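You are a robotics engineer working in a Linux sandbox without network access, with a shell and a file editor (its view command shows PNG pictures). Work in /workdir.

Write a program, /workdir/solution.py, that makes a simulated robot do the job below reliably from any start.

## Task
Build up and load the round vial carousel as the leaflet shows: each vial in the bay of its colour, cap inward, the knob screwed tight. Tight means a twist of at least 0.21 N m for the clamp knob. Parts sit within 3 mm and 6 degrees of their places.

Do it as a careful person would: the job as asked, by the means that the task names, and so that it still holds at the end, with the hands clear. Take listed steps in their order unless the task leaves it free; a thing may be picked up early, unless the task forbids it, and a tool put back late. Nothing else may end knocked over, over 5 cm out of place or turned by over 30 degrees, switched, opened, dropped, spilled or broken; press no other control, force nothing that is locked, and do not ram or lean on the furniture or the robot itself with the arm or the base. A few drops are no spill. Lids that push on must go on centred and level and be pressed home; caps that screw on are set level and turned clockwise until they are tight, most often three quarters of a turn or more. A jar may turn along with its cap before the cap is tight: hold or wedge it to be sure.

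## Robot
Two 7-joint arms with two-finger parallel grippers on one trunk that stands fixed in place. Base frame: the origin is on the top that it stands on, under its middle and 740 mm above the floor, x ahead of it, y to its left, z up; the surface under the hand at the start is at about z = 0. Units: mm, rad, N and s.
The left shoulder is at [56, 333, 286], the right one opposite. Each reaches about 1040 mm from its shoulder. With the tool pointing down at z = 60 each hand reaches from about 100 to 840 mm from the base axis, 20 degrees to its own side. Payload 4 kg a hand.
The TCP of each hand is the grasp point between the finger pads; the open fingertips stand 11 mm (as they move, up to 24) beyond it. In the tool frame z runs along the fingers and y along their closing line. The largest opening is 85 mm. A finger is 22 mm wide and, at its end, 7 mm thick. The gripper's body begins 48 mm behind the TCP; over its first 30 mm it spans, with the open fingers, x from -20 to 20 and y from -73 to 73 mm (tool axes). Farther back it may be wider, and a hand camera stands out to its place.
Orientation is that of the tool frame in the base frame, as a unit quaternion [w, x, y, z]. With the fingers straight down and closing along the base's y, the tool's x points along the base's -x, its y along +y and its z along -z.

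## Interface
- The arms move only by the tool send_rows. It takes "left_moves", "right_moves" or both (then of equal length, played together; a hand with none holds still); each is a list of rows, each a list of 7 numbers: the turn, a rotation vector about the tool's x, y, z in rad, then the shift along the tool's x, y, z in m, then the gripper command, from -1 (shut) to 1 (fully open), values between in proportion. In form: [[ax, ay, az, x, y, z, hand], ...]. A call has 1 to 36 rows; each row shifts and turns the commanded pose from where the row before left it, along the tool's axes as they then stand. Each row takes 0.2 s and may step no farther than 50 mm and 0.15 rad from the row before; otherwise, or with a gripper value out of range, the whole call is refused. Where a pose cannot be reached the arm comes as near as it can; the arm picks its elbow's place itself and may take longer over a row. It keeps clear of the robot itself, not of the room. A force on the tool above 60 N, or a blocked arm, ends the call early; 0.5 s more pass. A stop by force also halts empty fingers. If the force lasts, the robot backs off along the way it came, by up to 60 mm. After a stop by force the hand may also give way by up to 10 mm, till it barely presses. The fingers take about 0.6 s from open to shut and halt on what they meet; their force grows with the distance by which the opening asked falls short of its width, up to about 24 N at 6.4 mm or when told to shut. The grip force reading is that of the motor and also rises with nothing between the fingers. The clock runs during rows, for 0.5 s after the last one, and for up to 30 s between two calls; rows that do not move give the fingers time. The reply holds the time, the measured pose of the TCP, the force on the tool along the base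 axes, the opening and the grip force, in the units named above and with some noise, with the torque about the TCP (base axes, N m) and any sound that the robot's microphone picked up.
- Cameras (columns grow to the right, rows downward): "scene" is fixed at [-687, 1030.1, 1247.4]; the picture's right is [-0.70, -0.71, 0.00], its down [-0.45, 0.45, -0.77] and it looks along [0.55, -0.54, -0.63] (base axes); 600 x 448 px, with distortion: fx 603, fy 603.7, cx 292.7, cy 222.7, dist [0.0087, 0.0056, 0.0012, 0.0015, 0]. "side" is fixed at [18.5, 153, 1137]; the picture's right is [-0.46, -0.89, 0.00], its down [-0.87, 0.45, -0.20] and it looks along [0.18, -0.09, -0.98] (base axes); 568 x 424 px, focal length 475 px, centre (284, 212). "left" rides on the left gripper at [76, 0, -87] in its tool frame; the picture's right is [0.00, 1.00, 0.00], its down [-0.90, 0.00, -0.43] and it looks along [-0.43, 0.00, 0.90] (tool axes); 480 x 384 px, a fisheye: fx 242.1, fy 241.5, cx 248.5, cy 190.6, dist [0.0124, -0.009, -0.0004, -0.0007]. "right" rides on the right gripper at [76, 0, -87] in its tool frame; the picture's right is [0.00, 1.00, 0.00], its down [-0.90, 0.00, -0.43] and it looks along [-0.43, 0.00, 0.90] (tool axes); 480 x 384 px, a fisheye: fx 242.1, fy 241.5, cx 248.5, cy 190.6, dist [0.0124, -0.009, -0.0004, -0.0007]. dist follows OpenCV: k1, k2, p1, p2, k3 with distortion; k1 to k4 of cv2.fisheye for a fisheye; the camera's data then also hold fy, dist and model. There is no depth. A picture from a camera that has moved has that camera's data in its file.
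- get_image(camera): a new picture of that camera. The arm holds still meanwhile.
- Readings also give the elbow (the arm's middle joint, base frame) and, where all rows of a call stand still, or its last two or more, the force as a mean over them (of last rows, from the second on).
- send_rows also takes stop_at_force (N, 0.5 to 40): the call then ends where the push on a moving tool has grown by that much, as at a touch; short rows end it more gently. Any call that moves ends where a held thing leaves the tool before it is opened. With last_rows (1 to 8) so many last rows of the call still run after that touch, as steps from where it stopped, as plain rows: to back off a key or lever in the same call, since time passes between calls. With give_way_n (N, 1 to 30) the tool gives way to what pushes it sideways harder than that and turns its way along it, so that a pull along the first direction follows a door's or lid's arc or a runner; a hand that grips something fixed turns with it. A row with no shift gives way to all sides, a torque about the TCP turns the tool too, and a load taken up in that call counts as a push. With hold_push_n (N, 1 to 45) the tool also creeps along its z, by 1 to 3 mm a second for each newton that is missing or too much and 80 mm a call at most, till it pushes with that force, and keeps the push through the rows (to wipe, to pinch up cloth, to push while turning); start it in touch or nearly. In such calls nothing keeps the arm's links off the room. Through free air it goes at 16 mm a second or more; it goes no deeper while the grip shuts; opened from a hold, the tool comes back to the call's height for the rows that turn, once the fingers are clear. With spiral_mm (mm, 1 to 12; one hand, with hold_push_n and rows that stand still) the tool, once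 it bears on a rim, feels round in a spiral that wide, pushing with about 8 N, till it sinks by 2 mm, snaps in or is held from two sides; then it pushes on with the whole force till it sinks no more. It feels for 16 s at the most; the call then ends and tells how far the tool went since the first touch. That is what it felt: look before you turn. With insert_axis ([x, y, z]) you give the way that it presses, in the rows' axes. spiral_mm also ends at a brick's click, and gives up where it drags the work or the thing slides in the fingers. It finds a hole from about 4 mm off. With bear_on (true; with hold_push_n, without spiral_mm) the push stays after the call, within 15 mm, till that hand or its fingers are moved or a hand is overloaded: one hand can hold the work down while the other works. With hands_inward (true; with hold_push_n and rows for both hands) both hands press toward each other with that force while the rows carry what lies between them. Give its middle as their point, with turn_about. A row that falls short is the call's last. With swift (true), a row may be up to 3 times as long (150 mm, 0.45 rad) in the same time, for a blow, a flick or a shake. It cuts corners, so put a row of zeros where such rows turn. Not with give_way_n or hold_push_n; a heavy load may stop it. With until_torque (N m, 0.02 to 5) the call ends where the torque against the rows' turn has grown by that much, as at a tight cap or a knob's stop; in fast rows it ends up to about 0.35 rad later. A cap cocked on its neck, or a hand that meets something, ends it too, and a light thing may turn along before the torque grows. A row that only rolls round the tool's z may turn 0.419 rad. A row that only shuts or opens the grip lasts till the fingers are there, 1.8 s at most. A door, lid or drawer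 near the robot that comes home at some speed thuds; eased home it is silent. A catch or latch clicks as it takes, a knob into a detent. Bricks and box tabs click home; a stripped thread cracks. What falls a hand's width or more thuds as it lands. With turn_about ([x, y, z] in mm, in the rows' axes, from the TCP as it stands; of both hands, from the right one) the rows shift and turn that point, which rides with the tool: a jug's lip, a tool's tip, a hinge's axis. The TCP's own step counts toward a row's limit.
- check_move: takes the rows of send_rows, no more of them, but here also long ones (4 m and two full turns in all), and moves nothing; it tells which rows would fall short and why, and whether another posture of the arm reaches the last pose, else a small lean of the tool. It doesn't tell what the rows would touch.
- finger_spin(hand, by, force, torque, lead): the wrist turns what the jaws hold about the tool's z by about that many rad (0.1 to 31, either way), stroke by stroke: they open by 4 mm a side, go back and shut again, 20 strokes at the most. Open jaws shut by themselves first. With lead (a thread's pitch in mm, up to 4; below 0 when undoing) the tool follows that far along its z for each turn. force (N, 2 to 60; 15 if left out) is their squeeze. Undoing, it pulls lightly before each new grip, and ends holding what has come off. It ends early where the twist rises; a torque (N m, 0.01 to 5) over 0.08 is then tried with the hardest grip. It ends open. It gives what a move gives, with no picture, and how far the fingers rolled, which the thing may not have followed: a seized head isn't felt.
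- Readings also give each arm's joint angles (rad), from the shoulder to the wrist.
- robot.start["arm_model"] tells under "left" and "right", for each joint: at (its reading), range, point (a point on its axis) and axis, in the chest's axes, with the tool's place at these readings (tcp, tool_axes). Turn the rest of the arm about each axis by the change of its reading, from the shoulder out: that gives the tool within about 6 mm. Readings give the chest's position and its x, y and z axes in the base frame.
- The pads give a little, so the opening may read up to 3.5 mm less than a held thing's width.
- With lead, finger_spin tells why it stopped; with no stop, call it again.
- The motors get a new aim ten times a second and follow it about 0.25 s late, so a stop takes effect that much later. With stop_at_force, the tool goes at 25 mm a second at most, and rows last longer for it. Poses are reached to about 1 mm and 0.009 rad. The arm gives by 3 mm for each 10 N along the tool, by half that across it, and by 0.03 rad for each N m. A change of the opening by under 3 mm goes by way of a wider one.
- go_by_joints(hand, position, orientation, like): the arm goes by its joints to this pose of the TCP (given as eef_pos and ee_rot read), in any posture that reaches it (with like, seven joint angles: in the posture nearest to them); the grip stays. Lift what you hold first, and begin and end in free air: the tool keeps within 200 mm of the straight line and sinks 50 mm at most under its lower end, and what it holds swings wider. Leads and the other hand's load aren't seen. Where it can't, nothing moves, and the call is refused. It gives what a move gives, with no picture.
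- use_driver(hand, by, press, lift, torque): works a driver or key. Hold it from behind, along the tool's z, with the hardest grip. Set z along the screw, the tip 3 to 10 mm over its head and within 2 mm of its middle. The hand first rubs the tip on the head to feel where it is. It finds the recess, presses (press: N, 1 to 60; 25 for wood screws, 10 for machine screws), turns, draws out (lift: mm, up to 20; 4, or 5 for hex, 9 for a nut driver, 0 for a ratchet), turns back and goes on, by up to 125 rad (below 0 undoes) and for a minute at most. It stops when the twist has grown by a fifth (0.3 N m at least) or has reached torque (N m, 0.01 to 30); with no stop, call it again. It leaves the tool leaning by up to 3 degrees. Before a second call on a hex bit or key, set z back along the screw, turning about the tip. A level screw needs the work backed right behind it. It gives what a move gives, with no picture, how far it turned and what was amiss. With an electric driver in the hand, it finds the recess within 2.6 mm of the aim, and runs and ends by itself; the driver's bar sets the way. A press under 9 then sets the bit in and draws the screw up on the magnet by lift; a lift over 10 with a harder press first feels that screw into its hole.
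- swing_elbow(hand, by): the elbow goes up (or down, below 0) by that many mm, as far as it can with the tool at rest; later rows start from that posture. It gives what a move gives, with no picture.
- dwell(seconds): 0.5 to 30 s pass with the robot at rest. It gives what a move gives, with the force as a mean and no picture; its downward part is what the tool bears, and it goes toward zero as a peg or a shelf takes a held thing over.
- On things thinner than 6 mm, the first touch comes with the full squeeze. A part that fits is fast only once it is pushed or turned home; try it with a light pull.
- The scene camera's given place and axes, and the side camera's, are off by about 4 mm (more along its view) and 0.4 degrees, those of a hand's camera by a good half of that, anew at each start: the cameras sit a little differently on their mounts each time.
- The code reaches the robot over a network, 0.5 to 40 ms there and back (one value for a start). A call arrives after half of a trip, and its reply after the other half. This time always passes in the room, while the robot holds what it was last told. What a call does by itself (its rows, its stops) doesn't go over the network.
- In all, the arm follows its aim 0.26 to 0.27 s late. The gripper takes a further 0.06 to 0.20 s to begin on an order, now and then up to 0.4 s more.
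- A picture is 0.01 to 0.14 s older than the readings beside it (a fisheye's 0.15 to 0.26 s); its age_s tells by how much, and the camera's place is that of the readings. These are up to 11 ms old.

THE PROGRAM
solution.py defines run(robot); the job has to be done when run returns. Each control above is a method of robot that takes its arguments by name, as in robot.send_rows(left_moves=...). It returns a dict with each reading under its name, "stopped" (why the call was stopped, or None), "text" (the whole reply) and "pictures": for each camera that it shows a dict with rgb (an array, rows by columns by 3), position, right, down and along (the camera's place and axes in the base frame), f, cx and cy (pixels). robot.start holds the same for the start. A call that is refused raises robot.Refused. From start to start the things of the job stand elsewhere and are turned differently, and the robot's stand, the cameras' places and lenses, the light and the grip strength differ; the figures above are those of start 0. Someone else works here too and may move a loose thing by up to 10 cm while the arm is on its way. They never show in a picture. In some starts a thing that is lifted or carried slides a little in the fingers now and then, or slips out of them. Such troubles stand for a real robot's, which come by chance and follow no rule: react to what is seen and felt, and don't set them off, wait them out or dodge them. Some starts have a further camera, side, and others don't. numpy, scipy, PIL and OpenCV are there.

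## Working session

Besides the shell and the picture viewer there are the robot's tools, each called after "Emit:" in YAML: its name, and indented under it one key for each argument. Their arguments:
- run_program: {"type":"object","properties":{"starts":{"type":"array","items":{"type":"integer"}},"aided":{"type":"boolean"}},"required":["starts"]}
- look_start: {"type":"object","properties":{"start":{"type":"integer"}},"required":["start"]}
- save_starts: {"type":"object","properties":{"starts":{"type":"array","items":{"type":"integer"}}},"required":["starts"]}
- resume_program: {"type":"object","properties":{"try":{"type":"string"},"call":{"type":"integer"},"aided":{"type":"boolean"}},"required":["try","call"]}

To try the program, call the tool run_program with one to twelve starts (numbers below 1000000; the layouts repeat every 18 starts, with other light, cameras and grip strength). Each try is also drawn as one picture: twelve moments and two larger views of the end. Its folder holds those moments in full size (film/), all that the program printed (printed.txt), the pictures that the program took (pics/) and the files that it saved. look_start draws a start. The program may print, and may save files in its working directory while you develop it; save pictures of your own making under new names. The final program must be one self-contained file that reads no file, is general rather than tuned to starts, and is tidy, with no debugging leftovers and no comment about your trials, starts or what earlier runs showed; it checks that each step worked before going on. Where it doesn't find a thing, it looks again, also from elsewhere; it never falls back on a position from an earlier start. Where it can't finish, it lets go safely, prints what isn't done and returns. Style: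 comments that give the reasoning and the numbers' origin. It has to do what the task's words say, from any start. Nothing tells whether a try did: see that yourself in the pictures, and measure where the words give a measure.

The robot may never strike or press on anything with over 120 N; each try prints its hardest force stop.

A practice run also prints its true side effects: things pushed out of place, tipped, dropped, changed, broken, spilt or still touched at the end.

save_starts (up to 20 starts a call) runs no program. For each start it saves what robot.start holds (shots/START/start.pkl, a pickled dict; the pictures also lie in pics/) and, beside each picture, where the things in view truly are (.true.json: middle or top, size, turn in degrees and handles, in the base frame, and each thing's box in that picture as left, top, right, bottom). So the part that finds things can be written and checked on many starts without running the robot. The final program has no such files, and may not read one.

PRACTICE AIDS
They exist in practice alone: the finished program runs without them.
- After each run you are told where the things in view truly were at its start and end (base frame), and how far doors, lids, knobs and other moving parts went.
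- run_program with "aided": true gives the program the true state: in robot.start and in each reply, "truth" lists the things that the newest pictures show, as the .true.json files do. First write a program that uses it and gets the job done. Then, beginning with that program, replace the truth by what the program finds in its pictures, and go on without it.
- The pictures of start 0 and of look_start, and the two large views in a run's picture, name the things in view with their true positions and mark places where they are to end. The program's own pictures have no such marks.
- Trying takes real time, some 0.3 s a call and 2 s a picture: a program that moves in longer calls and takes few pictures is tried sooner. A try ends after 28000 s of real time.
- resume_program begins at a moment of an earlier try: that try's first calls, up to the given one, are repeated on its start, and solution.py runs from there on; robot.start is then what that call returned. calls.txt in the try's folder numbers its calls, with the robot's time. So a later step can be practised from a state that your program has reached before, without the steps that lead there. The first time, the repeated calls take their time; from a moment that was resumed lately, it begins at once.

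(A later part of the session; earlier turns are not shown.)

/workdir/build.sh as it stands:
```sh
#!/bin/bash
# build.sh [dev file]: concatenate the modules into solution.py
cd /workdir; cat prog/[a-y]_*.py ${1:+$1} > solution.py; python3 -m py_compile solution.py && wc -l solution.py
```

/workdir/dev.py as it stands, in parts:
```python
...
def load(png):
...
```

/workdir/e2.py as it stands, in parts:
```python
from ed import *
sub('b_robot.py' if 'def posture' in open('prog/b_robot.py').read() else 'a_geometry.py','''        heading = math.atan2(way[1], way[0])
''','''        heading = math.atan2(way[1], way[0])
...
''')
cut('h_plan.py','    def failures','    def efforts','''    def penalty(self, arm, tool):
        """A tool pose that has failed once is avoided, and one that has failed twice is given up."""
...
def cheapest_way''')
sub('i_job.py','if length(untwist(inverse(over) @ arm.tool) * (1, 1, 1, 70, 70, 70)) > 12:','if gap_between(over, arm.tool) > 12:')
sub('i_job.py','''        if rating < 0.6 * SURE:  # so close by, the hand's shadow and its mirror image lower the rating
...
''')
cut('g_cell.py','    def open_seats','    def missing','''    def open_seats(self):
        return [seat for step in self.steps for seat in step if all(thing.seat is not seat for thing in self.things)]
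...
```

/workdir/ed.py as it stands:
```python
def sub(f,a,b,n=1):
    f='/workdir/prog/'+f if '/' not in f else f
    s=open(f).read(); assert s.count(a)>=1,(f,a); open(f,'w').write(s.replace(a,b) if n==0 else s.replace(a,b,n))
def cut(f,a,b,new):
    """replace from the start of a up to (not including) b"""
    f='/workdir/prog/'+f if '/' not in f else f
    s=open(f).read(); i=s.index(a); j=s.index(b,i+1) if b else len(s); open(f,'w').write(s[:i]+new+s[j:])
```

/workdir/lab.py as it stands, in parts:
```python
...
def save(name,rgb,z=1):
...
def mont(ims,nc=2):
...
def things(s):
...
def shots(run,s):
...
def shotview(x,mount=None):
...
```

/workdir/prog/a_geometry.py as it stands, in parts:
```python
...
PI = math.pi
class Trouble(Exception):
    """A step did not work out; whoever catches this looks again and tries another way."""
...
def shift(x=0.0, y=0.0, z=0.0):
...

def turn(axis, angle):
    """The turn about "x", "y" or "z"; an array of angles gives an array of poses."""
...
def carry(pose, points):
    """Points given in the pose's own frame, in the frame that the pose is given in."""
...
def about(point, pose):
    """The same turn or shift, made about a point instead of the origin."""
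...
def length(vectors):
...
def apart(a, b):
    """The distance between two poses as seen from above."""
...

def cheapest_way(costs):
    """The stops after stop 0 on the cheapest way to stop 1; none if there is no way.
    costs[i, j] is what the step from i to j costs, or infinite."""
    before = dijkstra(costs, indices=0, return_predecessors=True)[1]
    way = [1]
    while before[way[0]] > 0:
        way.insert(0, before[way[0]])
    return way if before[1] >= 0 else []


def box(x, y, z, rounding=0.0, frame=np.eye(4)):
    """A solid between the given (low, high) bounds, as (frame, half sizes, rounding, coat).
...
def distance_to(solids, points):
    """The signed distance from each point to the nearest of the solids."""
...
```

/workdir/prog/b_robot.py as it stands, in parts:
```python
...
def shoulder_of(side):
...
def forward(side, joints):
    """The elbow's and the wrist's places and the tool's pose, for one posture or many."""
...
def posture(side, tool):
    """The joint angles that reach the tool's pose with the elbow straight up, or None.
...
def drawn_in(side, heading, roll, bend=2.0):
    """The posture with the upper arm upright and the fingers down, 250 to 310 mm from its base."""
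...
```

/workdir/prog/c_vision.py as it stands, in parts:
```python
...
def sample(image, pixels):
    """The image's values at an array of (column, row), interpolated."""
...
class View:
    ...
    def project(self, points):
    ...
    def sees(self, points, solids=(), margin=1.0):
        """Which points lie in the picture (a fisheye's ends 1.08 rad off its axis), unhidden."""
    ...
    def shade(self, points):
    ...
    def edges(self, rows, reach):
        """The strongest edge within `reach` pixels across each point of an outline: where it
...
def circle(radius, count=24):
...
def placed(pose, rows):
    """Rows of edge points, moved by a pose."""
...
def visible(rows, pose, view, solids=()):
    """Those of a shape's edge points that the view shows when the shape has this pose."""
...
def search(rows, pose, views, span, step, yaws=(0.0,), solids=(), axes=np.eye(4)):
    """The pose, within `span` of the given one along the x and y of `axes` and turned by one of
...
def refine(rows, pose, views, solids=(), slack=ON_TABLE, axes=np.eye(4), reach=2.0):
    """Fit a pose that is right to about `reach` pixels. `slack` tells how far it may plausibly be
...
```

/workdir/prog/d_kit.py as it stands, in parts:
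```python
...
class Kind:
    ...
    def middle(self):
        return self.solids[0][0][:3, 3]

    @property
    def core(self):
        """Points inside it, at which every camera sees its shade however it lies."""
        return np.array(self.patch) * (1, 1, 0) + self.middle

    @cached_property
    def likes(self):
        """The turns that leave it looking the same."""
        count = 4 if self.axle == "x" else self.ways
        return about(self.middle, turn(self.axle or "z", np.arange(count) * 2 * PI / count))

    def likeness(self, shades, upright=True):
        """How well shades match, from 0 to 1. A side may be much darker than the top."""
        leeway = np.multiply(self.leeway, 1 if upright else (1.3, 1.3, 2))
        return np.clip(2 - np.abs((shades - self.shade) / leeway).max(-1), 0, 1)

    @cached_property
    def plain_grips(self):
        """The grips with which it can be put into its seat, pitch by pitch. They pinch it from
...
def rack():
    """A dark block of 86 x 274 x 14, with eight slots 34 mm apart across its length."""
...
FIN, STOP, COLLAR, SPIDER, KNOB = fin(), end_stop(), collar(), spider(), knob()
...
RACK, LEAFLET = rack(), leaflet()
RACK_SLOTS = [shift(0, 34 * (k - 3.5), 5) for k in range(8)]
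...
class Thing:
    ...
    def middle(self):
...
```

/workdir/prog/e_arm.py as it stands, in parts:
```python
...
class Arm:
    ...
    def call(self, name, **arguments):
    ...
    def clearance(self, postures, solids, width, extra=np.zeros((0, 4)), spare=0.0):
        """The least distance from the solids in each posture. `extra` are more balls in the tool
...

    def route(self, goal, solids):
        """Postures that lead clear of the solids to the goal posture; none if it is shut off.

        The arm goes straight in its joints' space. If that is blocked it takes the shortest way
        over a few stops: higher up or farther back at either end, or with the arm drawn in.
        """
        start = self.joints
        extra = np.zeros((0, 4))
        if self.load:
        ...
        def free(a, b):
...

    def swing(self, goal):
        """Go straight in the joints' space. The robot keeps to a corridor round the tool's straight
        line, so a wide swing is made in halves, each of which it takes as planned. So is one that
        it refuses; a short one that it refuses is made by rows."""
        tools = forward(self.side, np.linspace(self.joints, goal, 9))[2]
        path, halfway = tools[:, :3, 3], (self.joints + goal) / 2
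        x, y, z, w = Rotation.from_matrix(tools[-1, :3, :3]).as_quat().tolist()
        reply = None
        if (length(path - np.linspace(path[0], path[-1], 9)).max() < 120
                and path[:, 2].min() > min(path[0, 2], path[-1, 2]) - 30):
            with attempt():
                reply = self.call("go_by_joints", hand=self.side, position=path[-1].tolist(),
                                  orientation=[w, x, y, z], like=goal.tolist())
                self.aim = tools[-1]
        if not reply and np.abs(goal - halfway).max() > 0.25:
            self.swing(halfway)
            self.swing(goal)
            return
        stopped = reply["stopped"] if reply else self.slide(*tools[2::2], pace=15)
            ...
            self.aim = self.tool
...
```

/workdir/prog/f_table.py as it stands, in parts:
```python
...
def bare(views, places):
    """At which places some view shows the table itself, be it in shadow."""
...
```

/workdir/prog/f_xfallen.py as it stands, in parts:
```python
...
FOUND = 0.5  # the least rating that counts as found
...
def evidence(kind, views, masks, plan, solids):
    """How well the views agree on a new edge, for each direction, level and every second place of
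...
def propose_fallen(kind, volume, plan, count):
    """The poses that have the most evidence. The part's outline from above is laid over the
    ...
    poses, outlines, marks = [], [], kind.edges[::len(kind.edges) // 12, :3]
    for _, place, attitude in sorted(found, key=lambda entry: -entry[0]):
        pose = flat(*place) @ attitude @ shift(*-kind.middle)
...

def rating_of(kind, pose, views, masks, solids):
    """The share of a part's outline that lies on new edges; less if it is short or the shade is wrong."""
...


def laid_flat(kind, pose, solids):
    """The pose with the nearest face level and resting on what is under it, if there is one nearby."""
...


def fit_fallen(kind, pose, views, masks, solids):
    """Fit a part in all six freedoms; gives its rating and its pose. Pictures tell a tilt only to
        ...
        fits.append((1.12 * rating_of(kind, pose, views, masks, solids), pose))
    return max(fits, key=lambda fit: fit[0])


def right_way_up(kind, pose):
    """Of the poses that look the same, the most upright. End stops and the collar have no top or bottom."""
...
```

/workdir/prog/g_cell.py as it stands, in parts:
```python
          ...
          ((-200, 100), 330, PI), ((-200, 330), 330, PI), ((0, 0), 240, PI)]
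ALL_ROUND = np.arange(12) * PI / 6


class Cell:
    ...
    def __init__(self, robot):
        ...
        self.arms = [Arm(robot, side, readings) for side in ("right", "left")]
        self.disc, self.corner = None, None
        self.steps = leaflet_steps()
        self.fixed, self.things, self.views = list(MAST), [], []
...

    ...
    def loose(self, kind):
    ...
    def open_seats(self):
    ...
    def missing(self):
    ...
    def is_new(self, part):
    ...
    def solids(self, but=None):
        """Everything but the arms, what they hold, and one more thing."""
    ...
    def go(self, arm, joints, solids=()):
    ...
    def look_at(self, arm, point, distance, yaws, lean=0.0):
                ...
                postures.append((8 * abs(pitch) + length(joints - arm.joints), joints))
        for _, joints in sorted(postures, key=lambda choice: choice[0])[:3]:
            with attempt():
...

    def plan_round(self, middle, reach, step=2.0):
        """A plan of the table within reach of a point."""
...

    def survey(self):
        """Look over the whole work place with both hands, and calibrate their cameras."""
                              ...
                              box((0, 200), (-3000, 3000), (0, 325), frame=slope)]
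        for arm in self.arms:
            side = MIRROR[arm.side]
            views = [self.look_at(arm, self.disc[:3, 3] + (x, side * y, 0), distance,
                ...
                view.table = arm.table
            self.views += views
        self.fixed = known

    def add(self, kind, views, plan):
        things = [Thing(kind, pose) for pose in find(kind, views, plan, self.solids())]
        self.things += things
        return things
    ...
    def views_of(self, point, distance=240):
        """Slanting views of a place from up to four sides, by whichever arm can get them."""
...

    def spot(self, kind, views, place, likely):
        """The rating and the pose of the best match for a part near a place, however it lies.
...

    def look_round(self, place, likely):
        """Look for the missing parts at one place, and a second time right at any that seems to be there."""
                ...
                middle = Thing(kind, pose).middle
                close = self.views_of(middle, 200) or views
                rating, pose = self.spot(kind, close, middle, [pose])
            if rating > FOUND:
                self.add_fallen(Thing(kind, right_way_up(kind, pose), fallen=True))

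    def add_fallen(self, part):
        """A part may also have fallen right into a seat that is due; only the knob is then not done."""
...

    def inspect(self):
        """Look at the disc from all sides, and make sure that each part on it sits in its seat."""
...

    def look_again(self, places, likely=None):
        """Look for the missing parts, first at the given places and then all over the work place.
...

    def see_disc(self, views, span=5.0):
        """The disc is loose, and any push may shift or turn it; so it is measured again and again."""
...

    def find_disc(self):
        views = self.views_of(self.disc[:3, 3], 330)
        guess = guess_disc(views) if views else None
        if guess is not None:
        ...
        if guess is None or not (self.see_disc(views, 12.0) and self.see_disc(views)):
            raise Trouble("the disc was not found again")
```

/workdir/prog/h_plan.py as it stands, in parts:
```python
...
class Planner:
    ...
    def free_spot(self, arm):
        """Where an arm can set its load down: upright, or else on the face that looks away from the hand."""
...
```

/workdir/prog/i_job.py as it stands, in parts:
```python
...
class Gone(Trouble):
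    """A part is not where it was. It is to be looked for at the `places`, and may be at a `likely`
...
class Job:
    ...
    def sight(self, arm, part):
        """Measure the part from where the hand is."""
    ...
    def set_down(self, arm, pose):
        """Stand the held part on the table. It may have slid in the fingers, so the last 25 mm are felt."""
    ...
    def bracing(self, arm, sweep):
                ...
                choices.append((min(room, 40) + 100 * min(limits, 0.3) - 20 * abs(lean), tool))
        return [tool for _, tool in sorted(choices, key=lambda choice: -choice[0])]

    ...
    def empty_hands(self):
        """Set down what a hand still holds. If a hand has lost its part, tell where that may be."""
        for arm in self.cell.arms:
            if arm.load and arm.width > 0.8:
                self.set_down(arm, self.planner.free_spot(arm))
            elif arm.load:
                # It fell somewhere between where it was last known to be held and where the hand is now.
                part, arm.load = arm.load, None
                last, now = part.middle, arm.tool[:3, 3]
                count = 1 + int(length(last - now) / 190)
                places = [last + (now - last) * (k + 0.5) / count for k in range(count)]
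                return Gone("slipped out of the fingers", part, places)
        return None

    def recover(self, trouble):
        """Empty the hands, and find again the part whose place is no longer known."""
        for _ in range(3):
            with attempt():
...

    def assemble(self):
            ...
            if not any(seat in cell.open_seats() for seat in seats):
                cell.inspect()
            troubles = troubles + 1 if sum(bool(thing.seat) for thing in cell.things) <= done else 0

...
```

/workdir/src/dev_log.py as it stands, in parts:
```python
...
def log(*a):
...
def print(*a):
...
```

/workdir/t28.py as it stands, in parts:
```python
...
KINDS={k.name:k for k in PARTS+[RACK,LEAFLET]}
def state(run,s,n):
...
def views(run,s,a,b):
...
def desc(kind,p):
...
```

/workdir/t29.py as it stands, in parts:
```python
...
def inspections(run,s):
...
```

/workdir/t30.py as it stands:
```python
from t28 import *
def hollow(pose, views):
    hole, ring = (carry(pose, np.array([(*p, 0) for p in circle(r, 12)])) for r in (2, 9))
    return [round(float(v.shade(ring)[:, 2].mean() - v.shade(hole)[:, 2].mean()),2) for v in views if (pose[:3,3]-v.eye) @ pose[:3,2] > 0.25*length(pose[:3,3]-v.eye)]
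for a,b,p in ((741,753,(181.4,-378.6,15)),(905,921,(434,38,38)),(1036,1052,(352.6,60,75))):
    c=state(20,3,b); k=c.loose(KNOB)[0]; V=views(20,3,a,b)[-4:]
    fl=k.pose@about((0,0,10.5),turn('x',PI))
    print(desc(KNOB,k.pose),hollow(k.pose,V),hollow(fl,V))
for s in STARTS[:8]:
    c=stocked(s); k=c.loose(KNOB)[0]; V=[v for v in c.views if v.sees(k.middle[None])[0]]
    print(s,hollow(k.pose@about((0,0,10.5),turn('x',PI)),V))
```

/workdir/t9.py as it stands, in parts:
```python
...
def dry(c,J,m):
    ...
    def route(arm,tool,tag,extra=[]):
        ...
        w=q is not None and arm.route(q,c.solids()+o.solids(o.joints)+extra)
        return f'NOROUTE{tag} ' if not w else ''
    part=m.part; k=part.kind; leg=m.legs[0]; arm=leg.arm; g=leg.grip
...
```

```bash
cd /workdir; export OMP_NUM_THREADS=1 OPENBLAS_NUM_THREADS=1; cat > t31.py <<'E'
from t29 import *
def one(args):
    run,s,a,b=args; c=state(run,s,a); V=views(run,s,a+1,b); c.see_disc(V); out=''
    for part in c.things:
        if part.seat and part.kind in (STOP,COLLAR,KNOB,SPIDER):
            S=c.solids(part); core=carry(part.pose,part.kind.core)
            out+=f'{s} #{a} {part.seat.name[:20]:20} '+' '.join(str((np.median(v.shade(core),0)-part.kind.shade).round(2)) for v in V if v.sees(core,S).any())+'\n'
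    return out
if __name__=='__main__':
    J=[j for s in (3,12) for j in inspections(20,s)[2:4]]+[inspections(20,3)[-1]]
    for r in Pool(2).imap(one,J): print(r,flush=True)
    run,s,a,b=J[2]; V=views(run,s,a+1,b)
    run,s,a,b=J[1]; V2=views(run,s,a+1,b)
    save('a',mont([v.rgb for v in V[:2]+V2[:2]],2))
E
python3 t31.py
```

```text
3 #530 end stop at the purp [ 0.05 -0.05 -0.78] [ 0.05  0.04 -0.52] [ 0.01  0.   -0.  ] [ 0.03  0.02 -0.32]
3 #530 end stop at the teal [-0.06 -0.02 -0.72] [ 0.05 -0.04 -0.76] [-0.04 -0.03 -0.7 ] [-0.01 -0.01 -0.29]
3 #530 end stop at the pink [ 0.05  0.01 -0.32] [ 0.11  0.02 -0.55] [ 0.12 -0.03 -0.87] [ 0.17  0.04 -0.92]
3 #530 end stop at the oran [ 0.12 -0.05 -0.61] [ 0.07 -0.02 -0.24] [ 0.08 -0.03 -0.36] [ 0.04 -0.05 -0.77]

3 #644 end stop at the purp [ 0.03 -0.03 -0.67] [ 0.01 -0.   -0.06] [ 0.02  0.01 -0.47]
3 #644 end stop at the teal [-0.01 -0.05 -0.84] [-0.01 -0.06 -0.77] [-0.01 -0.02 -0.42]
3 #644 end stop at the pink [ 0.02 -0.01 -0.39] [ 0.04 -0.01 -0.5 ] [ 0.04 -0.06 -0.59]
3 #644 end stop at the oran [ 0.12 -0.05 -0.74] [ 0.08 -0.03 -0.3 ] [ 0.11 -0.05 -0.51]

12 #514 end stop at the teal [-0.03 -0.02 -0.4 ] [ 0.04 -0.05 -0.65] [-0.03 -0.03 -0.69] [-0.01 -0.02 -0.11]
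12 #514 end stop at the oran [ 0.11 -0.04 -0.42] [ 0.05 -0.02 -0.12] [ 0.07 -0.03 -0.45] [ 0.04 -0.04 -0.84]
12 #514 end stop at the purp [ 0.04 -0.04 -0.76] [ 0.03  0.01 -0.19] [ 0.02 -0.   -0.04] [ 0.03  0.01 -0.19]
12 #514 end stop at the pink [ 0.07  0.01 -0.26] [ 0.15  0.02 -0.86] [ 0.07 -0.05 -1.01] [ 0.15  0.02 -0.72]

12 #667 end stop at the teal [ 0.   -0.04 -0.45] [-0.   -0.05 -0.62] [ 0.   -0.02 -0.24]
12 #667 end stop at the oran [ 0.04 -0.06 -0.46] [ 0.02 -0.01 -0.12] [ 0.03 -0.02 -0.41]
12 #667 end stop at the purp [ 0.02 -0.01 -0.26] [ 0.01 -0.01 -0.06] [ 0.02 -0.02 -0.31]
12 #667 end stop at the pink [ 0.07 -0.   -0.39] [ 0.1  -0.06 -0.73] [ 0.07 -0.06 -0.61]

3 #1087 spider               [-0.01  0.02 -0.  ] [-0.01  0.02 -0.07] [-0.01  0.01 -0.15] [-0.01  0.01 -0.11]
3 #1087 collar               [ 0.01  0.01 -0.61] [-0.    0.   -0.65] [ 0.    0.01 -0.78] [-0.    0.02 -0.59]
3 #1087 end stop at the purp [ 0.03 -0.03 -0.7 ] [ 0.  -0.  -0.1] [ 0.03  0.01 -0.41]
3 #1087 end stop at the teal [-0.01 -0.05 -0.77] [-0.02 -0.05 -0.91] [-0.   -0.01 -0.42]
3 #1087 end stop at the pink [ 0.02 -0.01 -0.22] [ 0.03 -0.01 -0.58] [ 0.05 -0.05 -0.64]
3 #1087 end stop at the oran [ 0.18 -0.08 -0.72] [ 0.06 -0.03 -0.31] [ 0.15 -0.06 -0.66]
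3 #1087 knob                 [-0.    0.02 -0.  ] [-0.    0.02  0.01] [-0.01  0.01 -0.01] [-0.01  0.02  0.08]
```

View /workdir/tmp/a.png

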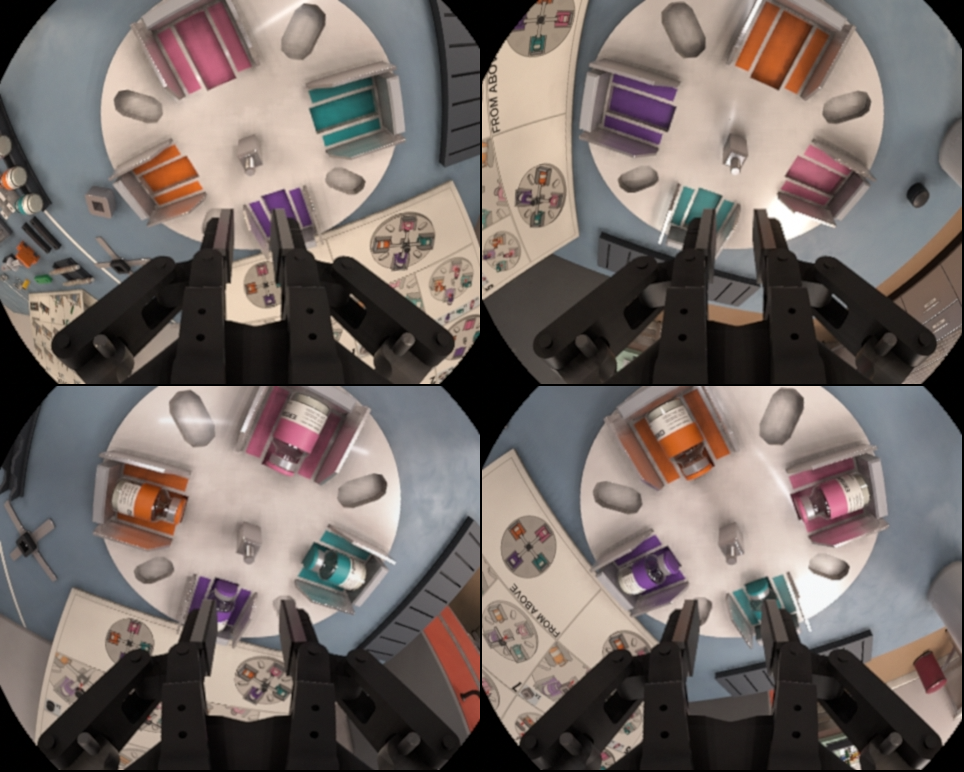

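```bash
cd /workdir; cat > e3.py <<'E'
from ed import *
# side shades
sub('d_kit.py','''        """How well shades match, from 0 to 1. A side may be much darker than the top."""
        leeway = np.multiply(self.leeway, 1 if upright else (1.3, 1.3, 2))
''','''        """How well shades match, from 0 to 1. A side may be much darker than the top, and takes
        on some of the colour round it."""
        leeway = np.add(self.leeway, 0 if upright else (0.035, 0.035, self.leeway[2]))
''')
sub('d_kit.py','''    def likeness(self, shades, upright=True):''','''    @cached_property
    def flips(self):
        """The half turns about its three axes, which leave its outline nearly the same."""
        return [about(self.middle, turn(axis, PI)) for axis in "xyz"]

    def likeness(self, shades, upright=True):''')
cut('f_xfallen.py','def rating_of(','def laid_flat(','''def outline_share(kind, pose, views, masks, solids):
    """The share of a part's outline that lies on new edges; less if little of it is in sight."""
    hits, count = 0.0, 8.0 * len(views)
    for view, mask in zip(views, masks):
        rows = placed(pose, visible(np.unique(kind.edges, axis=0), pose, view, solids))
        if len(rows):
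            wanted, (pixels, _, found) = view.project(rows[:, :3]), view.edges(rows, 1.25)
            fresh = 0.15 + 0.85 * sample(mask, wanted)
            hits, count = hits + fresh[found & (length(pixels - wanted) < 0.8)].sum(), count + fresh.sum()
    return hits / count


def rating_of(kind, pose, views, masks, solids):
    """That share, less if the shade is wrong. The part itself gets 0.6 or more."""
    core = carry(pose, kind.core)
    likeness = [kind.likeness(view.shade(core), upright=False)[view.sees(core, solids)] for view in views]
    return outline_share(kind, pose, views, masks, solids) * min(1.0, 1.3 * np.hstack([0, *likeness]).mean())


''')
cut('f_xfallen.py','def right_way_up(',None,'''def hollow(pose, views):
    """Above 0 if the views show the knob's hole in its underside, below 0 if they show none.
    The hole's log brightness is 0.5 under that of the ring round it, the dome's middle 0.1 at most."""
    hole, ring = (carry(pose, np.array([(*p, 0) for p in circle(radius, 12)])) for radius in (2, 9))
    return sum((view.shade(ring) - view.shade(hole))[:, 2].mean() - 0.25 for view in views
               if (pose[:3, 3] - view.eye) @ pose[:3, 2] > 0.25 * length(pose[:3, 3] - view.eye))


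def right_way_up(kind, pose, views):
    """Of the poses that have the same outline, the true one or else the most upright.
    End stops and the collar have no top or bottom."""
    poses = [pose, pose @ kind.flips[0]] if kind in (STOP, COLLAR, KNOB) else [pose]
    if kind is KNOB:
        return max(poses, key=lambda pose: hollow(pose, views))
    return max((pose @ like for pose in poses for like in kind.likes), key=lambda same: same[2, 2])


''')
# neighbour
sub('g_cell.py','''        self.disc, self.corner = None, None
''','''        self.disc, self.corner, self.border = None, None, None
''')
cut('g_cell.py','    def survey(self):','        for arm in self.arms:\n            side =','''    def cover(self, low, high):
        """What may stand where the table hasn't been searched: things 85 mm high to the right of
        y = `low`, and a leaflet along its back to the right of y = `high`."""
        slope = shift(self.corner[0] - 230) @ turn("y", 0.6)
        return [box((-3000, 3000), (-3000, low), (0, 85)), box((0, 200), (-3000, high), (0, 325), frame=slope)]

    def survey(self):
        """Look over the whole work place with both hands, and calibrate their cameras."""
        known = self.fixed
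        self.fixed = known + self.cover(3000, 3000)
''')
sub('g_cell.py','''            self.views += views
        self.fixed = known
''','''            self.views += views
        # Another kit's place begins past a tape, 385 mm to the disc's right. The arms keep off it,
        # but for the strip into which a part may be moved, and its leaflet begins 95 mm past the tape.
        self.border = self.disc[1, 3] - 385
        self.fixed = known + self.cover(self.border - 175, self.border - 95)
''')
cut('g_cell.py','    def spot(self','    def look_round(','''    def plausibility(self, part, solids):
        """How much a match counts for where it is. Past the border, what was there at the outset is
        the other kit's. A part rests on something, and it was upright when it was last seen."""
        under = carry(part.pose, part.kind.core) * (1, 1, 0)
        if not self.is_new(part) or part.middle[1] < self.border and bare(self.views, under).mean() < 0.5:
            return 0.0
        afloat = distance_to(solids, carry(part.pose, part.kind.edges[:, :3])).min() > 2.5
        return (0.8 if afloat else 1.0) * (1.05 if part.pose[2, 2] > 0.95 else 1.0)

    def spot(self, kind, views, place, likely):
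        """The rating and the pose of the best match for a part near a place, however it lies.
        The `likely` poses are always tried, and so are slots and seats, which count for more."""
        plan, masks, solids = self.plan_round(place, 130, 1.5), self.masks(views), self.solids()

        def fit(guess, weight=1.0):
            rating, pose = fit_fallen(kind, guess, views, masks, solids)
            return weight * rating * self.plausibility(Thing(kind, pose), solids), pose

        homes = [self.disc @ seat.pose for seat in self.open_seats() if seat.kind is kind]
        homes += [rack.pose @ slot @ way for rack in self.loose(RACK) for slot in RACK_SLOTS
                  for way in RACK.likes if kind is FIN]
        guesses = likely + propose_fallen(kind, evidence(kind, views, masks, plan, solids), plan, 14)
        fits = [fit(pose, 1.2) for pose in homes if apart(pose, shift(*place)) < 160]
        fits += [fit(pose) for pose in guesses if apart(pose, shift(*place)) < 200]
        if kind.ways == 1:  # only the cut corner tells a fin's ends and edges apart, and the cap a vial's
            best = max(fits, key=first_of)[1]
            fits += [fit(best @ flip) for flip in kind.flips]
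        return max(fits, key=first_of)

''')
sub('g_cell.py','''                close = self.views_of(middle, 200) or views
                rating, pose = self.spot(kind, close, middle, [pose])
            if rating > FOUND:
                self.add_fallen(Thing(kind, right_way_up(kind, pose), fallen=True))
''','''                close = self.views_of(middle, 200) or views
                rating, pose = self.spot(kind, close, middle, [pose])
                if rating > FOUND:
                    self.add_fallen(Thing(kind, right_way_up(kind, pose, close), fallen=True))
''')
cut('g_cell.py','    def inspect(self):','    def look_again(','''    def inspect(self, seats):
        """Look at the disc from all sides, and make sure that the parts sit in these seats, the right
        way round. An empty seat shows up to 0.15 of a part's outline. A part in doubt is looked for
        anew; if it is nowhere else, it is where it was felt to go."""
        views = self.views_of(self.disc[:3, 3])
        if not self.see_disc(views):
            views = self.find_disc()
        doubtful = []
        for part in [thing for thing in self.things if thing.seat in seats]:
            kind, masks, solids = part.kind, self.masks(views, part), self.solids(part)
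            poses = [part.pose] + [part.pose @ kind.flips[2]] * (kind.ways == 1)
            shares = [outline_share(kind, refine(kind.edges, pose, views, solids, SEATED)[0], views, masks, solids)
                      for pose in poses]
            doubtful += [part] if shares[0] < max(0.2, *shares) else []
        for part in doubtful:
            print(f"The {part.seat.name} is not clearly in its seat.")
            self.things.remove(part)
            self.look_again([part.middle])
            if part.kind in self.missing():
                self.things.append(part)

''')
sub('g_cell.py','''            raise Trouble("the disc was not found again")
''','''            raise Trouble("the disc was not found again")
        return views
''')
sub('g_cell.py','''    def find_disc(self):
''','''    def find_disc(self):
        """Find the disc wherever it has been moved to. Gives the views that show it."""
''')
sub('g_cell.py','''ALL_ROUND = np.arange(12) * PI / 6
''','''ALL_ROUND = np.arange(12) * PI / 6
SEATED = (1.5, 1.5, 1.5, 0.03, 0.03, 0.03)  # how far a part in its seat may seem to be off
''')
sub('a_geometry.py','''def cheapest_way(''','''def first_of(entry):
    return entry[0]


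def cheapest_way(''')
for f,a in (('g_cell.py','key=lambda choice: choice[0]'),('h_plan.py','key=lambda choice: choice[0]'),('f_xfallen.py','key=lambda fit: fit[0]')):
    sub(f,a,'key=first_of',0)
sub('f_xfallen.py','key=lambda entry: -entry[0]','key=first_of, reverse=True')
sub('i_job.py','key=lambda choice: -choice[0]','key=first_of, reverse=True')
# the job
cut('i_job.py','        for arm in self.cell.arms:\n            if arm.load and arm.width','    def recover(','''        for arm in self.cell.arms:
            if not arm.load:
                continue
            part, last = arm.load, arm.load.middle
            arm.call("dwell", seconds=1.5)  # fingers that have just lost a part are still shutting
            if arm.width > 0.8:
                self.set_down(arm, self.planner.free_spot(arm))
                continue
            # A move ends where the part leaves the hand; failing that, it fell somewhere on the way.
            arm.load, now = None, arm.tool[:3, 3]
            places = np.linspace(now, last, 1 + int(length(last - now) / 190), endpoint=False)
            return Gone("slipped out of the fingers", part, list(places))
        return None

''')
sub('i_job.py','''                cell.inspect()
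''','''                cell.inspect(next(step for step in cell.steps if seats[0] in step))
''')
# straight loaded moves
cut('e_arm.py','    def route(self','    def swing(','''    def straightened(self, start, goal):
        """Postures from start to goal that turn the hand as the straight way in the joints' space
        does, but keep the TCP within 25 mm of its own straight line; none if there are no such."""
        path = forward(self.side, np.linspace(start, goal, 9))[2][:, :3, 3]
        count = math.ceil(math.sqrt(length(path - np.linspace(path[0], path[-1], 9)).max() / 25 + 1e-9))
        plain = np.linspace(start, goal, count + 1)
        tools = forward(self.side, plain)[2]
        tools[:, :3, 3] = np.linspace(path[0], path[-1], count + 1)
        way = [start, *(posture(self.side, tool) for tool in tools[1:-1]), goal]
        return way if all(q is not None and np.abs(q - near).max() < 1.2 for q, near in zip(way, plain)) else []

    def route(self, goal, solids):
        """Postures that lead clear of the solids to the goal posture; none if it is shut off.

        The arm goes straight in its joints' space. If that is blocked it takes the shortest way
        over a few stops: higher up or farther back at either end, or with the arm drawn in.
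        A load is carried in straight lines where that can be done, not in wide arcs, so that it
        stays over the open table.
        """
        start = self.joints
        extra = np.zeros((0, 4))
        if self.load:
            outline = carry(self.held, self.load.kind.edges[::7, :3])
            extra = np.c_[outline, np.ones(len(outline))]

        def room(postures):
            return self.clearance(postures, solids, self.width, extra, spare=15.0)

        # The arm may start or end nearer to something than the spare; it then gets no nearer.
        least = min(0.0, room(np.array([start, goal])).min() - 2.0)

        def leg(a, b):
            """What it costs to get from one posture to another, and the postures on the way."""
            for cost, way in ((0.3, self.straightened(a, b) if self.load else [a, b]), (3.0, [a, b])):
                steps = [np.linspace(p, q, 2 + int(np.abs(q - p).max() / 0.05)) for p, q in zip(way, way[1:])]
                if way and room(np.vstack(steps)).min() >= least:
                    return cost + length(b - a), way[1:]
                if len(way) == 2:
                    break
            return np.inf, []

        cost, way = leg(start, goal)
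        if cost < 1 + length(goal - start):
            return way
        stops = [start, goal]
        for joints in (start, goal):
            _, wrist, tool = forward(self.side, joints)
            out = wrist - shoulder_of(self.side)
            stops += [posture(self.side, shift(z=rise) @ tool @ shift(z=-back))
                      for rise, back in ((60, 0), (130, 0), (0, 80), (0, 160))]
            stops += [drawn_in(self.side, math.atan2(out[1], out[0]), joints[6], bend) for bend in (1.7, 2.2)]
        stops = [joints for joints in stops if joints is not None]
        costs = np.full((len(stops), len(stops)), np.inf)
        for i, j in combinations(range(len(stops)), 2):
            costs[i, j] = costs[j, i] = leg(stops[i], stops[j])[0]
        way = [start] + [stops[k] for k in cheapest_way(costs)]
        return [joints for a, b in zip(way, way[1:]) for joints in leg(a, b)[1]]

''')
E
python3 e3.py && ./build.sh src/dev_log.py; grep -n "first_of" prog/*.py | wc -l
```

```text
2367 solution.py
8
```

```bash
cd /workdir; export OMP_NUM_THREADS=1 OPENBLAS_NUM_THREADS=1; cat > e4.py <<'E'
from ed import *
cut('e_arm.py','        def leg(a, b):','        stops = [start, goal]\n','''        def free(way):
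            steps = [np.linspace(a, b, 2 + int(np.abs(b - a).max() / 0.05)) for a, b in zip(way, way[1:])]
            return bool(steps) and room(np.vstack(steps)).min() >= least

        def leg(a, b):
            """What it costs to get from one posture to another besides the distance, and the way."""
            way = self.straightened(a, b) if self.load else [a, b]
            if free(way):
                return 0.3, way
            return (3.0, [a, b]) if len(way) != 2 and free([a, b]) else (np.inf, [])

        cost, way = leg(start, goal)
        if cost < 1:
            return way[1:]
''')
cut('e_arm.py','        costs = np.full((len(stops)','    def swing(','''        costs, ways = np.full((len(stops), len(stops)), np.inf), {}
        for i, j in combinations(range(len(stops)), 2):
            cost, way = leg(stops[i], stops[j])
            costs[i, j] = costs[j, i] = cost + length(stops[i] - stops[j])
            ways[i, j], ways[j, i] = way, way[::-1]
        order = [0] + cheapest_way(costs)
        return [joints for pair in zip(order, order[1:]) for joints in ways[pair][1:]]

''')
sub('/workdir/t9.py',"        return f'NOROUTE{tag} ' if not w else ''","""        if w and arm.load:
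            W=[arm.joints]+w; P=np.vstack([forward(arm.side,np.linspace(a,b,9))[2][:,:3,3] for a,b in zip(W,W[1:])]); d=(P[-1]-P[0])/length(P[-1]-P[0]); dev=length(np.cross(P-P[0],d)).max()
            if dev>40: return f'<{len(w)} dev{dev:.0f} z{P[:,2].max():.0f}> '
        return f'NOROUTE{tag} ' if not w else ''""")
E
python3 e4.py && ./build.sh src/dev_log.py && time python3 t9.py
```

```text
< truncated: earlier output is in /tmp/bash_jobs.1000/61d95fd65640/stdout >
iR0.2 <2 dev60 z165> enR enR enL enR0.4(2.9) <3 dev60 z166> teR(1.3) <3 dev60 z159> orL(1.3) <2 dev60 z159> puL(1.4) <3 dev60 z159> piL <3 dev60 z159> coL <3 dev60 z179> spL <3 dev60 z180> knL <3 dev60 z157> brace8 [  63. -125.] t 71
2: 21 fiL fiL fiL fiL <3 dev60 z163> fiL fiL0.2 fiL0.4(1.2) fiL0.4 enL enL enL enR0.6(2.5) <5 dev152 z204> teR(1.3) <3 dev60 z159> orR(1.3) <2 dev60 z159> puL(1.5) <3 dev60 z159> piL0.2 <3 dev60 z161> coL <2 dev60 z179> spL <3 dev60 z180> knR(1.4) <2 dev60 z157> brace11 [ 63. 125.] t 51
3: 21 fiL fiL <3 dev60 z163> fiL <3 dev60 z163> fiL <3 dev60 z163> fiL fiL fiR0.2 fiR0.2 enL enR0.4 enL0.8(5.0) <4 dev237 z204> >table[213. -52.   0.   0.] w12 enL enL0.5(3.5) >table[213. -52.   0.  90.] w52 enL puL(1.3) <3 dev60 z159> piL <3 dev80 z179> teL(1.3) <3 dev60 z159> orL <2 dev60 z159> coL <3 dev60 z179> spL <3 dev60 z180> knL0.6(1.7) >table[238. -52.   0.   0.] w31.5 knL <2 dev60 z157> brace8 [  63. -125.] t 91
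4: 21 fiL fiL fiL fiL <3 dev60 z163> fiR fiR0.2 fiR0.2 fiR(1.8) enR enR <3 dev60 z163> enL enL0.2(1.6) <3 dev60 z165> teL(1.3) <3 dev60 z159> orL <2 dev60 z159> piL(1.4) <3 dev60 z159> puL(1.7) <3 dev60 z159> coL <2 dev60 z153> spL <3 dev60 z180> knR <2 dev59 z183> brace7 [ 63. 125.] t 64
5: 21 fiL fiL fiL <3 dev60 z163> fiL <3 dev60 z163> fiR fiR0.2 fiR fiR(1.6) enR enR enL enL0.2(1.6) <2 dev60 z165> teL(1.2) <3 dev60 z159> orL <2 dev60 z159> piL(1.3) <3 dev60 z159> puL <3 dev60 z159> coL <2 dev60 z179> spL <3 dev60 z180> knL0.4 >table[188. -52.   0.   0.] w31.5 knL <2 dev60 z157> brace9 [  62. -126.] t 70
7: 21 fiL <3 dev60 z163> fiL fiL fiL <3 dev60 z163> fiL fiL0.2 fiL0.2 fiL0.4 enL0.2 enL0.6(2.0) <3 dev60 z165> enL0.8(2.2) <4 dev60 z164> enR0.3(3.3) >table[187.  23.   0. 180.] w52 enR teR <3 dev60 z159> orR <2 dev60 z159> piR(1.3) <2 dev60 z159> puR <3 dev60 z159> coL <3 dev60 z179> spL <3 dev60 z180> knR(1.9) <2 dev60 z157> brace11 [ 63. 125.] t 64
8: 21 fiL fiL <3 dev60 z163> fiL <3 dev60 z163> fiL <3 dev60 z163> fiL fiR0.2 fiR0.2 <3 dev78 z183> fiR0.2 enR <3 dev60 z163> enL enR0.4 <3 dev60 z166> enL0.3(2.1) >table[187. -53.   0.   0.] w52 enL piL(1.3) <2 dev60 z159> puL <3 dev60 z159> orL(1.4) <2 dev60 z159> teL <3 dev60 z159> coL <3 dev60 z179> spL <3 dev60 z180> knL <2 dev59 z183> brace8 [  62. -126.] t 79
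10: 21 fiL fiL <3 dev60 z163> fiL <3 dev60 z163> fiL <3 dev60 z163> fiL fiL0.2 fiL0.2 fiL0.4 enL enR(1.3) enR0.6(1.4) <5 dev136 z204> enL0.2(1.7) orL(1.3) <2 dev60 z159> teL <3 dev60 z159> puL(1.3) <3 dev60 z159> piL0.2 <3 dev60 z161> coL <3 dev60 z179> spL <3 dev60 z180> knR <2 dev60 z157> brace12 [ 63. 125.] t 65
11: 21 fiL fiL <3 dev60 z163> fiL fiL fiL fiL <2 dev60 z163> fiL0.2 <3 dev60 z165> fiL0.4 enL enL0.2 <2 dev60 z165> enL0.6(1.3) <4 dev60 z165> enL0.8(2.7) <3 dev60 z164> orL(1.3) <2 dev60 z159> teL <3 dev60 z159> piR(1.6) <3 dev60 z159> puR <3 dev60 z159> coR0.2 <3 dev60 z181> spR <3 dev60 z152> knR <2 dev60 z157> brace10 [ 62. 126.] t 59
12: 21 fiL fiL <3 dev60 z163> fiL <3 dev60 z163> fiL <3 dev60 z163> fiL fiL fiL0.2 fiL0.2 <3 dev60 z165> enL enL enL enL0.5(3.4) <4 dev60 z161> >table[388. 122.   0.   0.] w12 enL0.4 teL(1.2) <3 dev60 z159> orL(1.5) <3 dev60 z159> piL0.2(2.1) <3 dev60 z161> puR0.2 >table[ 293.  113.   12. -104.] w30 puL <3 dev60 z159> coL <2 dev60 z153> spL <3 dev60 z152> knL0.6(1.9) >table[388. 147.   0.   0.] w31.5 knL <3 dev60 z157> brace8 [ -63. -125.] t 82
13: 21 fiL fiL fiL <3 dev60 z163> fiL <3 dev60 z163> fiR0.2 fiR0.2 <2 dev79 z183> fiR0.2 fiR0.2(2.1) enR enR enL enR0.2(2.4) teL(1.6) <3 dev60 z159> orL <2 dev60 z159> puL(1.3) <3 dev60 z159> piL <3 dev60 z159> coR <2 dev60 z153> spR <3 dev60 z152> knR <2 dev60 z157> brace7 [ 63. 125.] t 73
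14: 21 fiL fiL <3 dev60 z163> fiL <3 dev60 z163> fiL <3 dev60 z163> fiL fiR0.2 fiR fiR0.2 <3 dev78 z183> enR enL <3 dev60 z163> enR0.2 enR0.2 <3 dev60 z165> orL(1.6) <2 dev60 z159> teL <3 dev60 z159> piL(1.4) <3 dev60 z159> puL0.2 <3 dev60 z161> coL <2 dev60 z179> spL <3 dev60 z180> knL brace9 [  63. -125.] t 82
Still running in the background as job /tmp/bash_jobs.1000/61d95fd65640 (pid 7159).
```

```bash
cd /workdir; export OMP_NUM_THREADS=1 OPENBLAS_NUM_THREADS=1; kill -- -$(cat /tmp/bash_jobs.1000/61d95fd65640/pid) 2>/dev/null; grep -c "NOROUTE\|!!" /tmp/bash_jobs.1000/61d95fd65640/stdout; python3 - <<'E'
from ed import *
sub('e_arm.py','((60, 0), (130, 0), (0, 80), (0, 160))','((35, 0), (70, 0), (130, 0), (0, 80), (0, 160))')
E
cat > t32.py <<'E'
from t28 import *
from multiprocessing import Pool
def one(a):
    run,s,n,a,b,kind,place,likely=a
    c=state(run,s,n); c.border=c.disc[1,3]-385; V=views(run,s,a,b); S=shots(run,s); c.views=[shotview(S[k]) for k in sorted(S)[:14]]
    kind=KINDS[kind]; t=time.time()
    r,p=c.spot(kind,V,np.array(place,float),[]); p=right_way_up(kind,p,V)
    return f'{s} #{n} {kind.name} {len(V)}v {r:.2f} {desc(kind,p)} cpu {time.time()-t:.0f}'
import re
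def cases(run,s):
    n=0; out=[]; place=None
    for l in open(f'/workdir/runs/{run:03d}_start{s}/log.txt',errors='ignore'):
        if l.startswith('   #'): n=int(l.split()[0][1:])
        if l.startswith('> look_round'): place=[float(x) for x in re.search(r'\[([^\]]*)\]',l)[1].split()]; a=st=n
        if l.startswith('< spot'):
            kind=re.search(r'< spot +([a-z ]+) =',l)[1]; out.append(((run,s,st,a+1,n,kind,place,[]),l.strip())); a=n
            m=re.search(r'\[([^\]]*)\]',l)
            if m: place=[float(x) for x in m[1].split()][:2]+[0]
    return out
if __name__=='__main__':
    C=[c for s in sys.argv[2:] for c in cases(int(sys.argv[1]),int(s))][:44]
    for r,c in zip(Pool(2).imap(one,[c[0] for c in C]),C): print(r,'   was',c[1][7:-7],flush=True)
E
time python3 t32.py 20 3 12 5
```

```text
0
3 #456 end stop 4v 0.75 [74.2 83.9  5.7] yaw -166 tilt 90 cpu 6    was  end stop = (0.76 [  78.1   67.9    5.7 -166.1]~90)
3 #456 end stop 4v 0.58 [73.2 83.9  5.7] yaw -166 tilt 90 cpu 7    was  end stop = (0.70 [  77.1   67.9    5.7 -166.3]~90)
3 #732 knob 3v 0.00 [ 181.2 -378.5    9.4] yaw -160 tilt 1 cpu 6    was  knob = (0.75 [ 181.  -378.6   20.4 -159.6]~179)
3 #732 knob 3v 0.00 [ 183.6 -378.2   19.4] yaw 33 tilt 56 cpu 6    was  knob = (0.92 [ 181.4 -378.6   21.  -170.7]~180)
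3 #765 knob 3v 0.00 [ 183.1 -380.1   19.2] yaw -92 tilt 36 cpu 6    was  knob = (0.99 [ 181.2 -378.6   21.  -162.3]~180)
3 #765 knob 3v 0.00 [ 181.2 -378.5   10. ] yaw 160 tilt 0 cpu 6    was  knob = (0.90 [ 181.2 -378.6   21.  -170.1]~180)
3 #897 knob 4v 0.61 [434.3  37.7  37.7] yaw -127 tilt 141 cpu 7    was  knob = (0.64 [ 439.1   42.7   29.1 -143.9]~39)
3 #897 knob 4v 0.56 [433.8  38.3  37.8] yaw -111 tilt 141 cpu 7    was  knob = (0.66 [ 438.9   43.2   29.3 -145.3]~39)
3 #1028 knob 4v 0.63 [352.6  59.6  63. ] yaw 55 tilt 1 cpu 8    was  knob = (0.61 [352.6  59.4  51.8  51.2]~1)
3 #1028 knob 4v 0.63 [352.7  59.9  62.6] yaw 149 tilt 0 cpu 7    was  knob = (0.69 [352.6  60.   51.7  52.2])
12 #445 end stop 4v 0.76 [184.4 450.9  16.5] yaw -87 tilt 0 cpu 7    was  end stop = (0.85 [184.4 450.8   0.   92.7])
12 #445 end stop 4v 0.75 [184.6 451.2  16.5] yaw -87 tilt 0 cpu 8    was  end stop = (0.83 [184.6 451.2  -0.   93. ])
5 #116 fin 4v 0.78 [452.2 315.6  31. ] yaw -119 tilt 0 cpu 13    was  fin = (0.65 [452.3 315.7  48.   61.5]~180) 
5 #116 fin 4v 0.70 [448.8 309.5  31. ] yaw -119 tilt 0 cpu 14    was  fin = (0.92 [452.3 315.8  48.   61.2]~180) 
5 #155 fin 4v 0.24 [303.2 299.8  34. ] yaw 1 tilt 26 cpu 15    was  fin = (0.27 [273.4 331.4  37.8 -92.1]~176) 
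5 #167 fin 4v 0.21 [317.7 159.9  38.2] yaw 90 tilt 6 cpu 13    was  fin = (0.20 [254.2  96.1  21.6 179.6]~3) 
5 #179 fin 4v 0.22 [254.4  31.1  34.8] yaw 180 tilt 13 cpu 11    was  fin = (0.21 [254.3  27.2  18.2 179.9]~13)
5 #191 fin 4v 0.32 [332.  273.6  33.6] yaw 180 tilt 143 cpu 12    was  fin = (0.39 [311.4 284.4  20.4 178. ]~37)
5 #203 fin 4v 0.22 [409.8 337.9  12.2] yaw 88 tilt 5 cpu 13    was  fin = (0.33 [307.4 332.4  38.2 -92.1]~177) 
5 #215 fin 4v 0.20 [232.2 123.7  32.6] yaw 69 tilt 90 cpu 12    was  fin = (0.21 [ 220.6  134.9   32.6 -121.7]~90)
5 #227 fin 3v 0.41 [203.  336.   20.8] yaw -92 tilt 171 cpu 11    was  fin = (0.40 [205.7 336.1  37.5 -91.7]~172)
5 #236 fin 4v 0.46 [545.5 123.9  22.2] yaw 92 tilt 13 cpu 12    was  fin = (0.43 [542.3 106.1   4.9 -88.1]~17)
5 #236 fin 4v 0.42 [543.1 192.3  19.7] yaw 92 tilt 11 cpu 12    was  fin = (0.44 [541.  138.7   3.8  91.8]~32)
5 #261 fin 4v 0.36 [465.3 341.1  16.7] yaw 89 tilt 16 cpu 11    was  fin = (0.34 [460.6 340.4   0.3  89.1]~16) 
5 #273 fin 4v 0.20 [253.7  30.7  35.1] yaw 0 tilt 5 cpu 12    was  fin = (0.12 [ 253.6   29.    22.2 -179.7]~6)
5 #285 fin 4v 0.23 [256.7 -53.5  28.7] yaw -45 tilt 14 cpu 12    was  fin = (0.21 [260.7 -52.7  12.1 -45. ]~14)
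5 #297 fin 4v 0.38 [551.  -14.2  21. ] yaw 92 tilt 16 cpu 12    was  fin = (0.37 [546.3 -14.3   4.7  91.9]~16) 
5 #309 fin 4v 0.34 [ 278.3 -303.7   17.1] yaw 180 tilt 11 cpu 11    was  fin = (0.51 [ 357.5 -346.2    1.6   -2.3]~55)
5 #309 fin 4v 0.00 [ 442.  -387.8   30.8] yaw 88 tilt 22 cpu 12    was  fin = (0.53 [ 437.4 -399.6    1.6  -89.9]~14) 
5 #347 fin 4v 0.00 [ 467.8 -407.9   19.8] yaw -89 tilt 89 cpu 11    was  fin = (0.48 [ 451.4 -408.2   19.1   89.8]~93) 
5 #347 fin 4v 0.00 [ 467.6 -406.2   16.9] yaw -91 tilt 98 cpu 12    was  fin = (0.55 [ 451.5 -408.    18.7   90.3]~93) 
5 #382 fin 4v 0.00 [ 467.6 -406.3   15.7] yaw -89 tilt 98 cpu 11    was  fin = (0.68 [ 450.8 -408.5   17.9   90.5]~98) 
5 #382 fin 4v 0.00 [ 467.8 -406.4   16.5] yaw -90 tilt 99 cpu 11    was  fin = (0.55 [ 451.2 -408.2   18.8   90.5]~95) 
5 #416 fin 4v 0.00 [ 467.5 -406.3   16.4] yaw -89 tilt 97 cpu 11    was  fin = (0.68 [ 450.5 -408.3   18.5   90.3]~97)
5 #416 fin 4v 0.00 [ 467.6 -406.6   18.1] yaw -90 tilt 98 cpu 11    was  fin = (0.56 [ 451.2 -408.    18.7   90.3]~95) 
5 #451 fin 4v 0.00 [ 469.8 -439.1   16.6] yaw -84 tilt 96 cpu 12    was  fin = (0.57 [ 453.2 -442.8   18.2   95.5]~97) 
5 #451 fin 4v 0.00 [ 470.2 -439.5   19.5] yaw -85 tilt 91 cpu 12    was  fin = (0.60 [ 453.7 -442.2   18.6   96.1]~94) 
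5 #485 fin 4v 0.00 [ 469.8 -438.8   16.3] yaw -84 tilt 97 cpu 12    was  fin = (0.68 [ 453.2 -442.6   18.    95.5]~96) 
5 #485 fin 4v 0.00 [ 470.1 -440.1   20.1] yaw -84 tilt 86 cpu 13    was  fin = (0.57 [ 454.  -441.9   17.6   94.9]~88) 
5 #519 fin 4v 0.00 [ 469.9 -439.7   20.2] yaw -84 tilt 87 cpu 11    was  fin = (0.61 [ 453.4 -442.2   19.3   96.2]~95)
5 #519 fin 4v 0.00 [ 469.9 -439.4   20.3] yaw -84 tilt 86 cpu 12    was  fin = (0.54 [ 453.9 -441.8   16.9   94. ]~86) 
5 #553 fin 4v 0.00 [ 469.6 -438.9   17.2] yaw -85 tilt 97 cpu 11    was  fin = (0.68 [ 452.9 -442.    17.8   95. ]~94) 
5 #553 fin 4v 0.00 [ 469.9 -440.2   19.8] yaw -84 tilt 87 cpu 10    was  fin = (0.52 [ 453.5 -441.9   17.    94.3]~87) 
5 #587 fin 4v 0.00 [ 469.4 -438.9   16.3] yaw -84 tilt 96 cpu 10    was  fin = (0.61 [ 452.9 -442.1   17.5   95. ]~96) 
real	3m55.703s
user	7m10.866s
sys	0m10.970s
```

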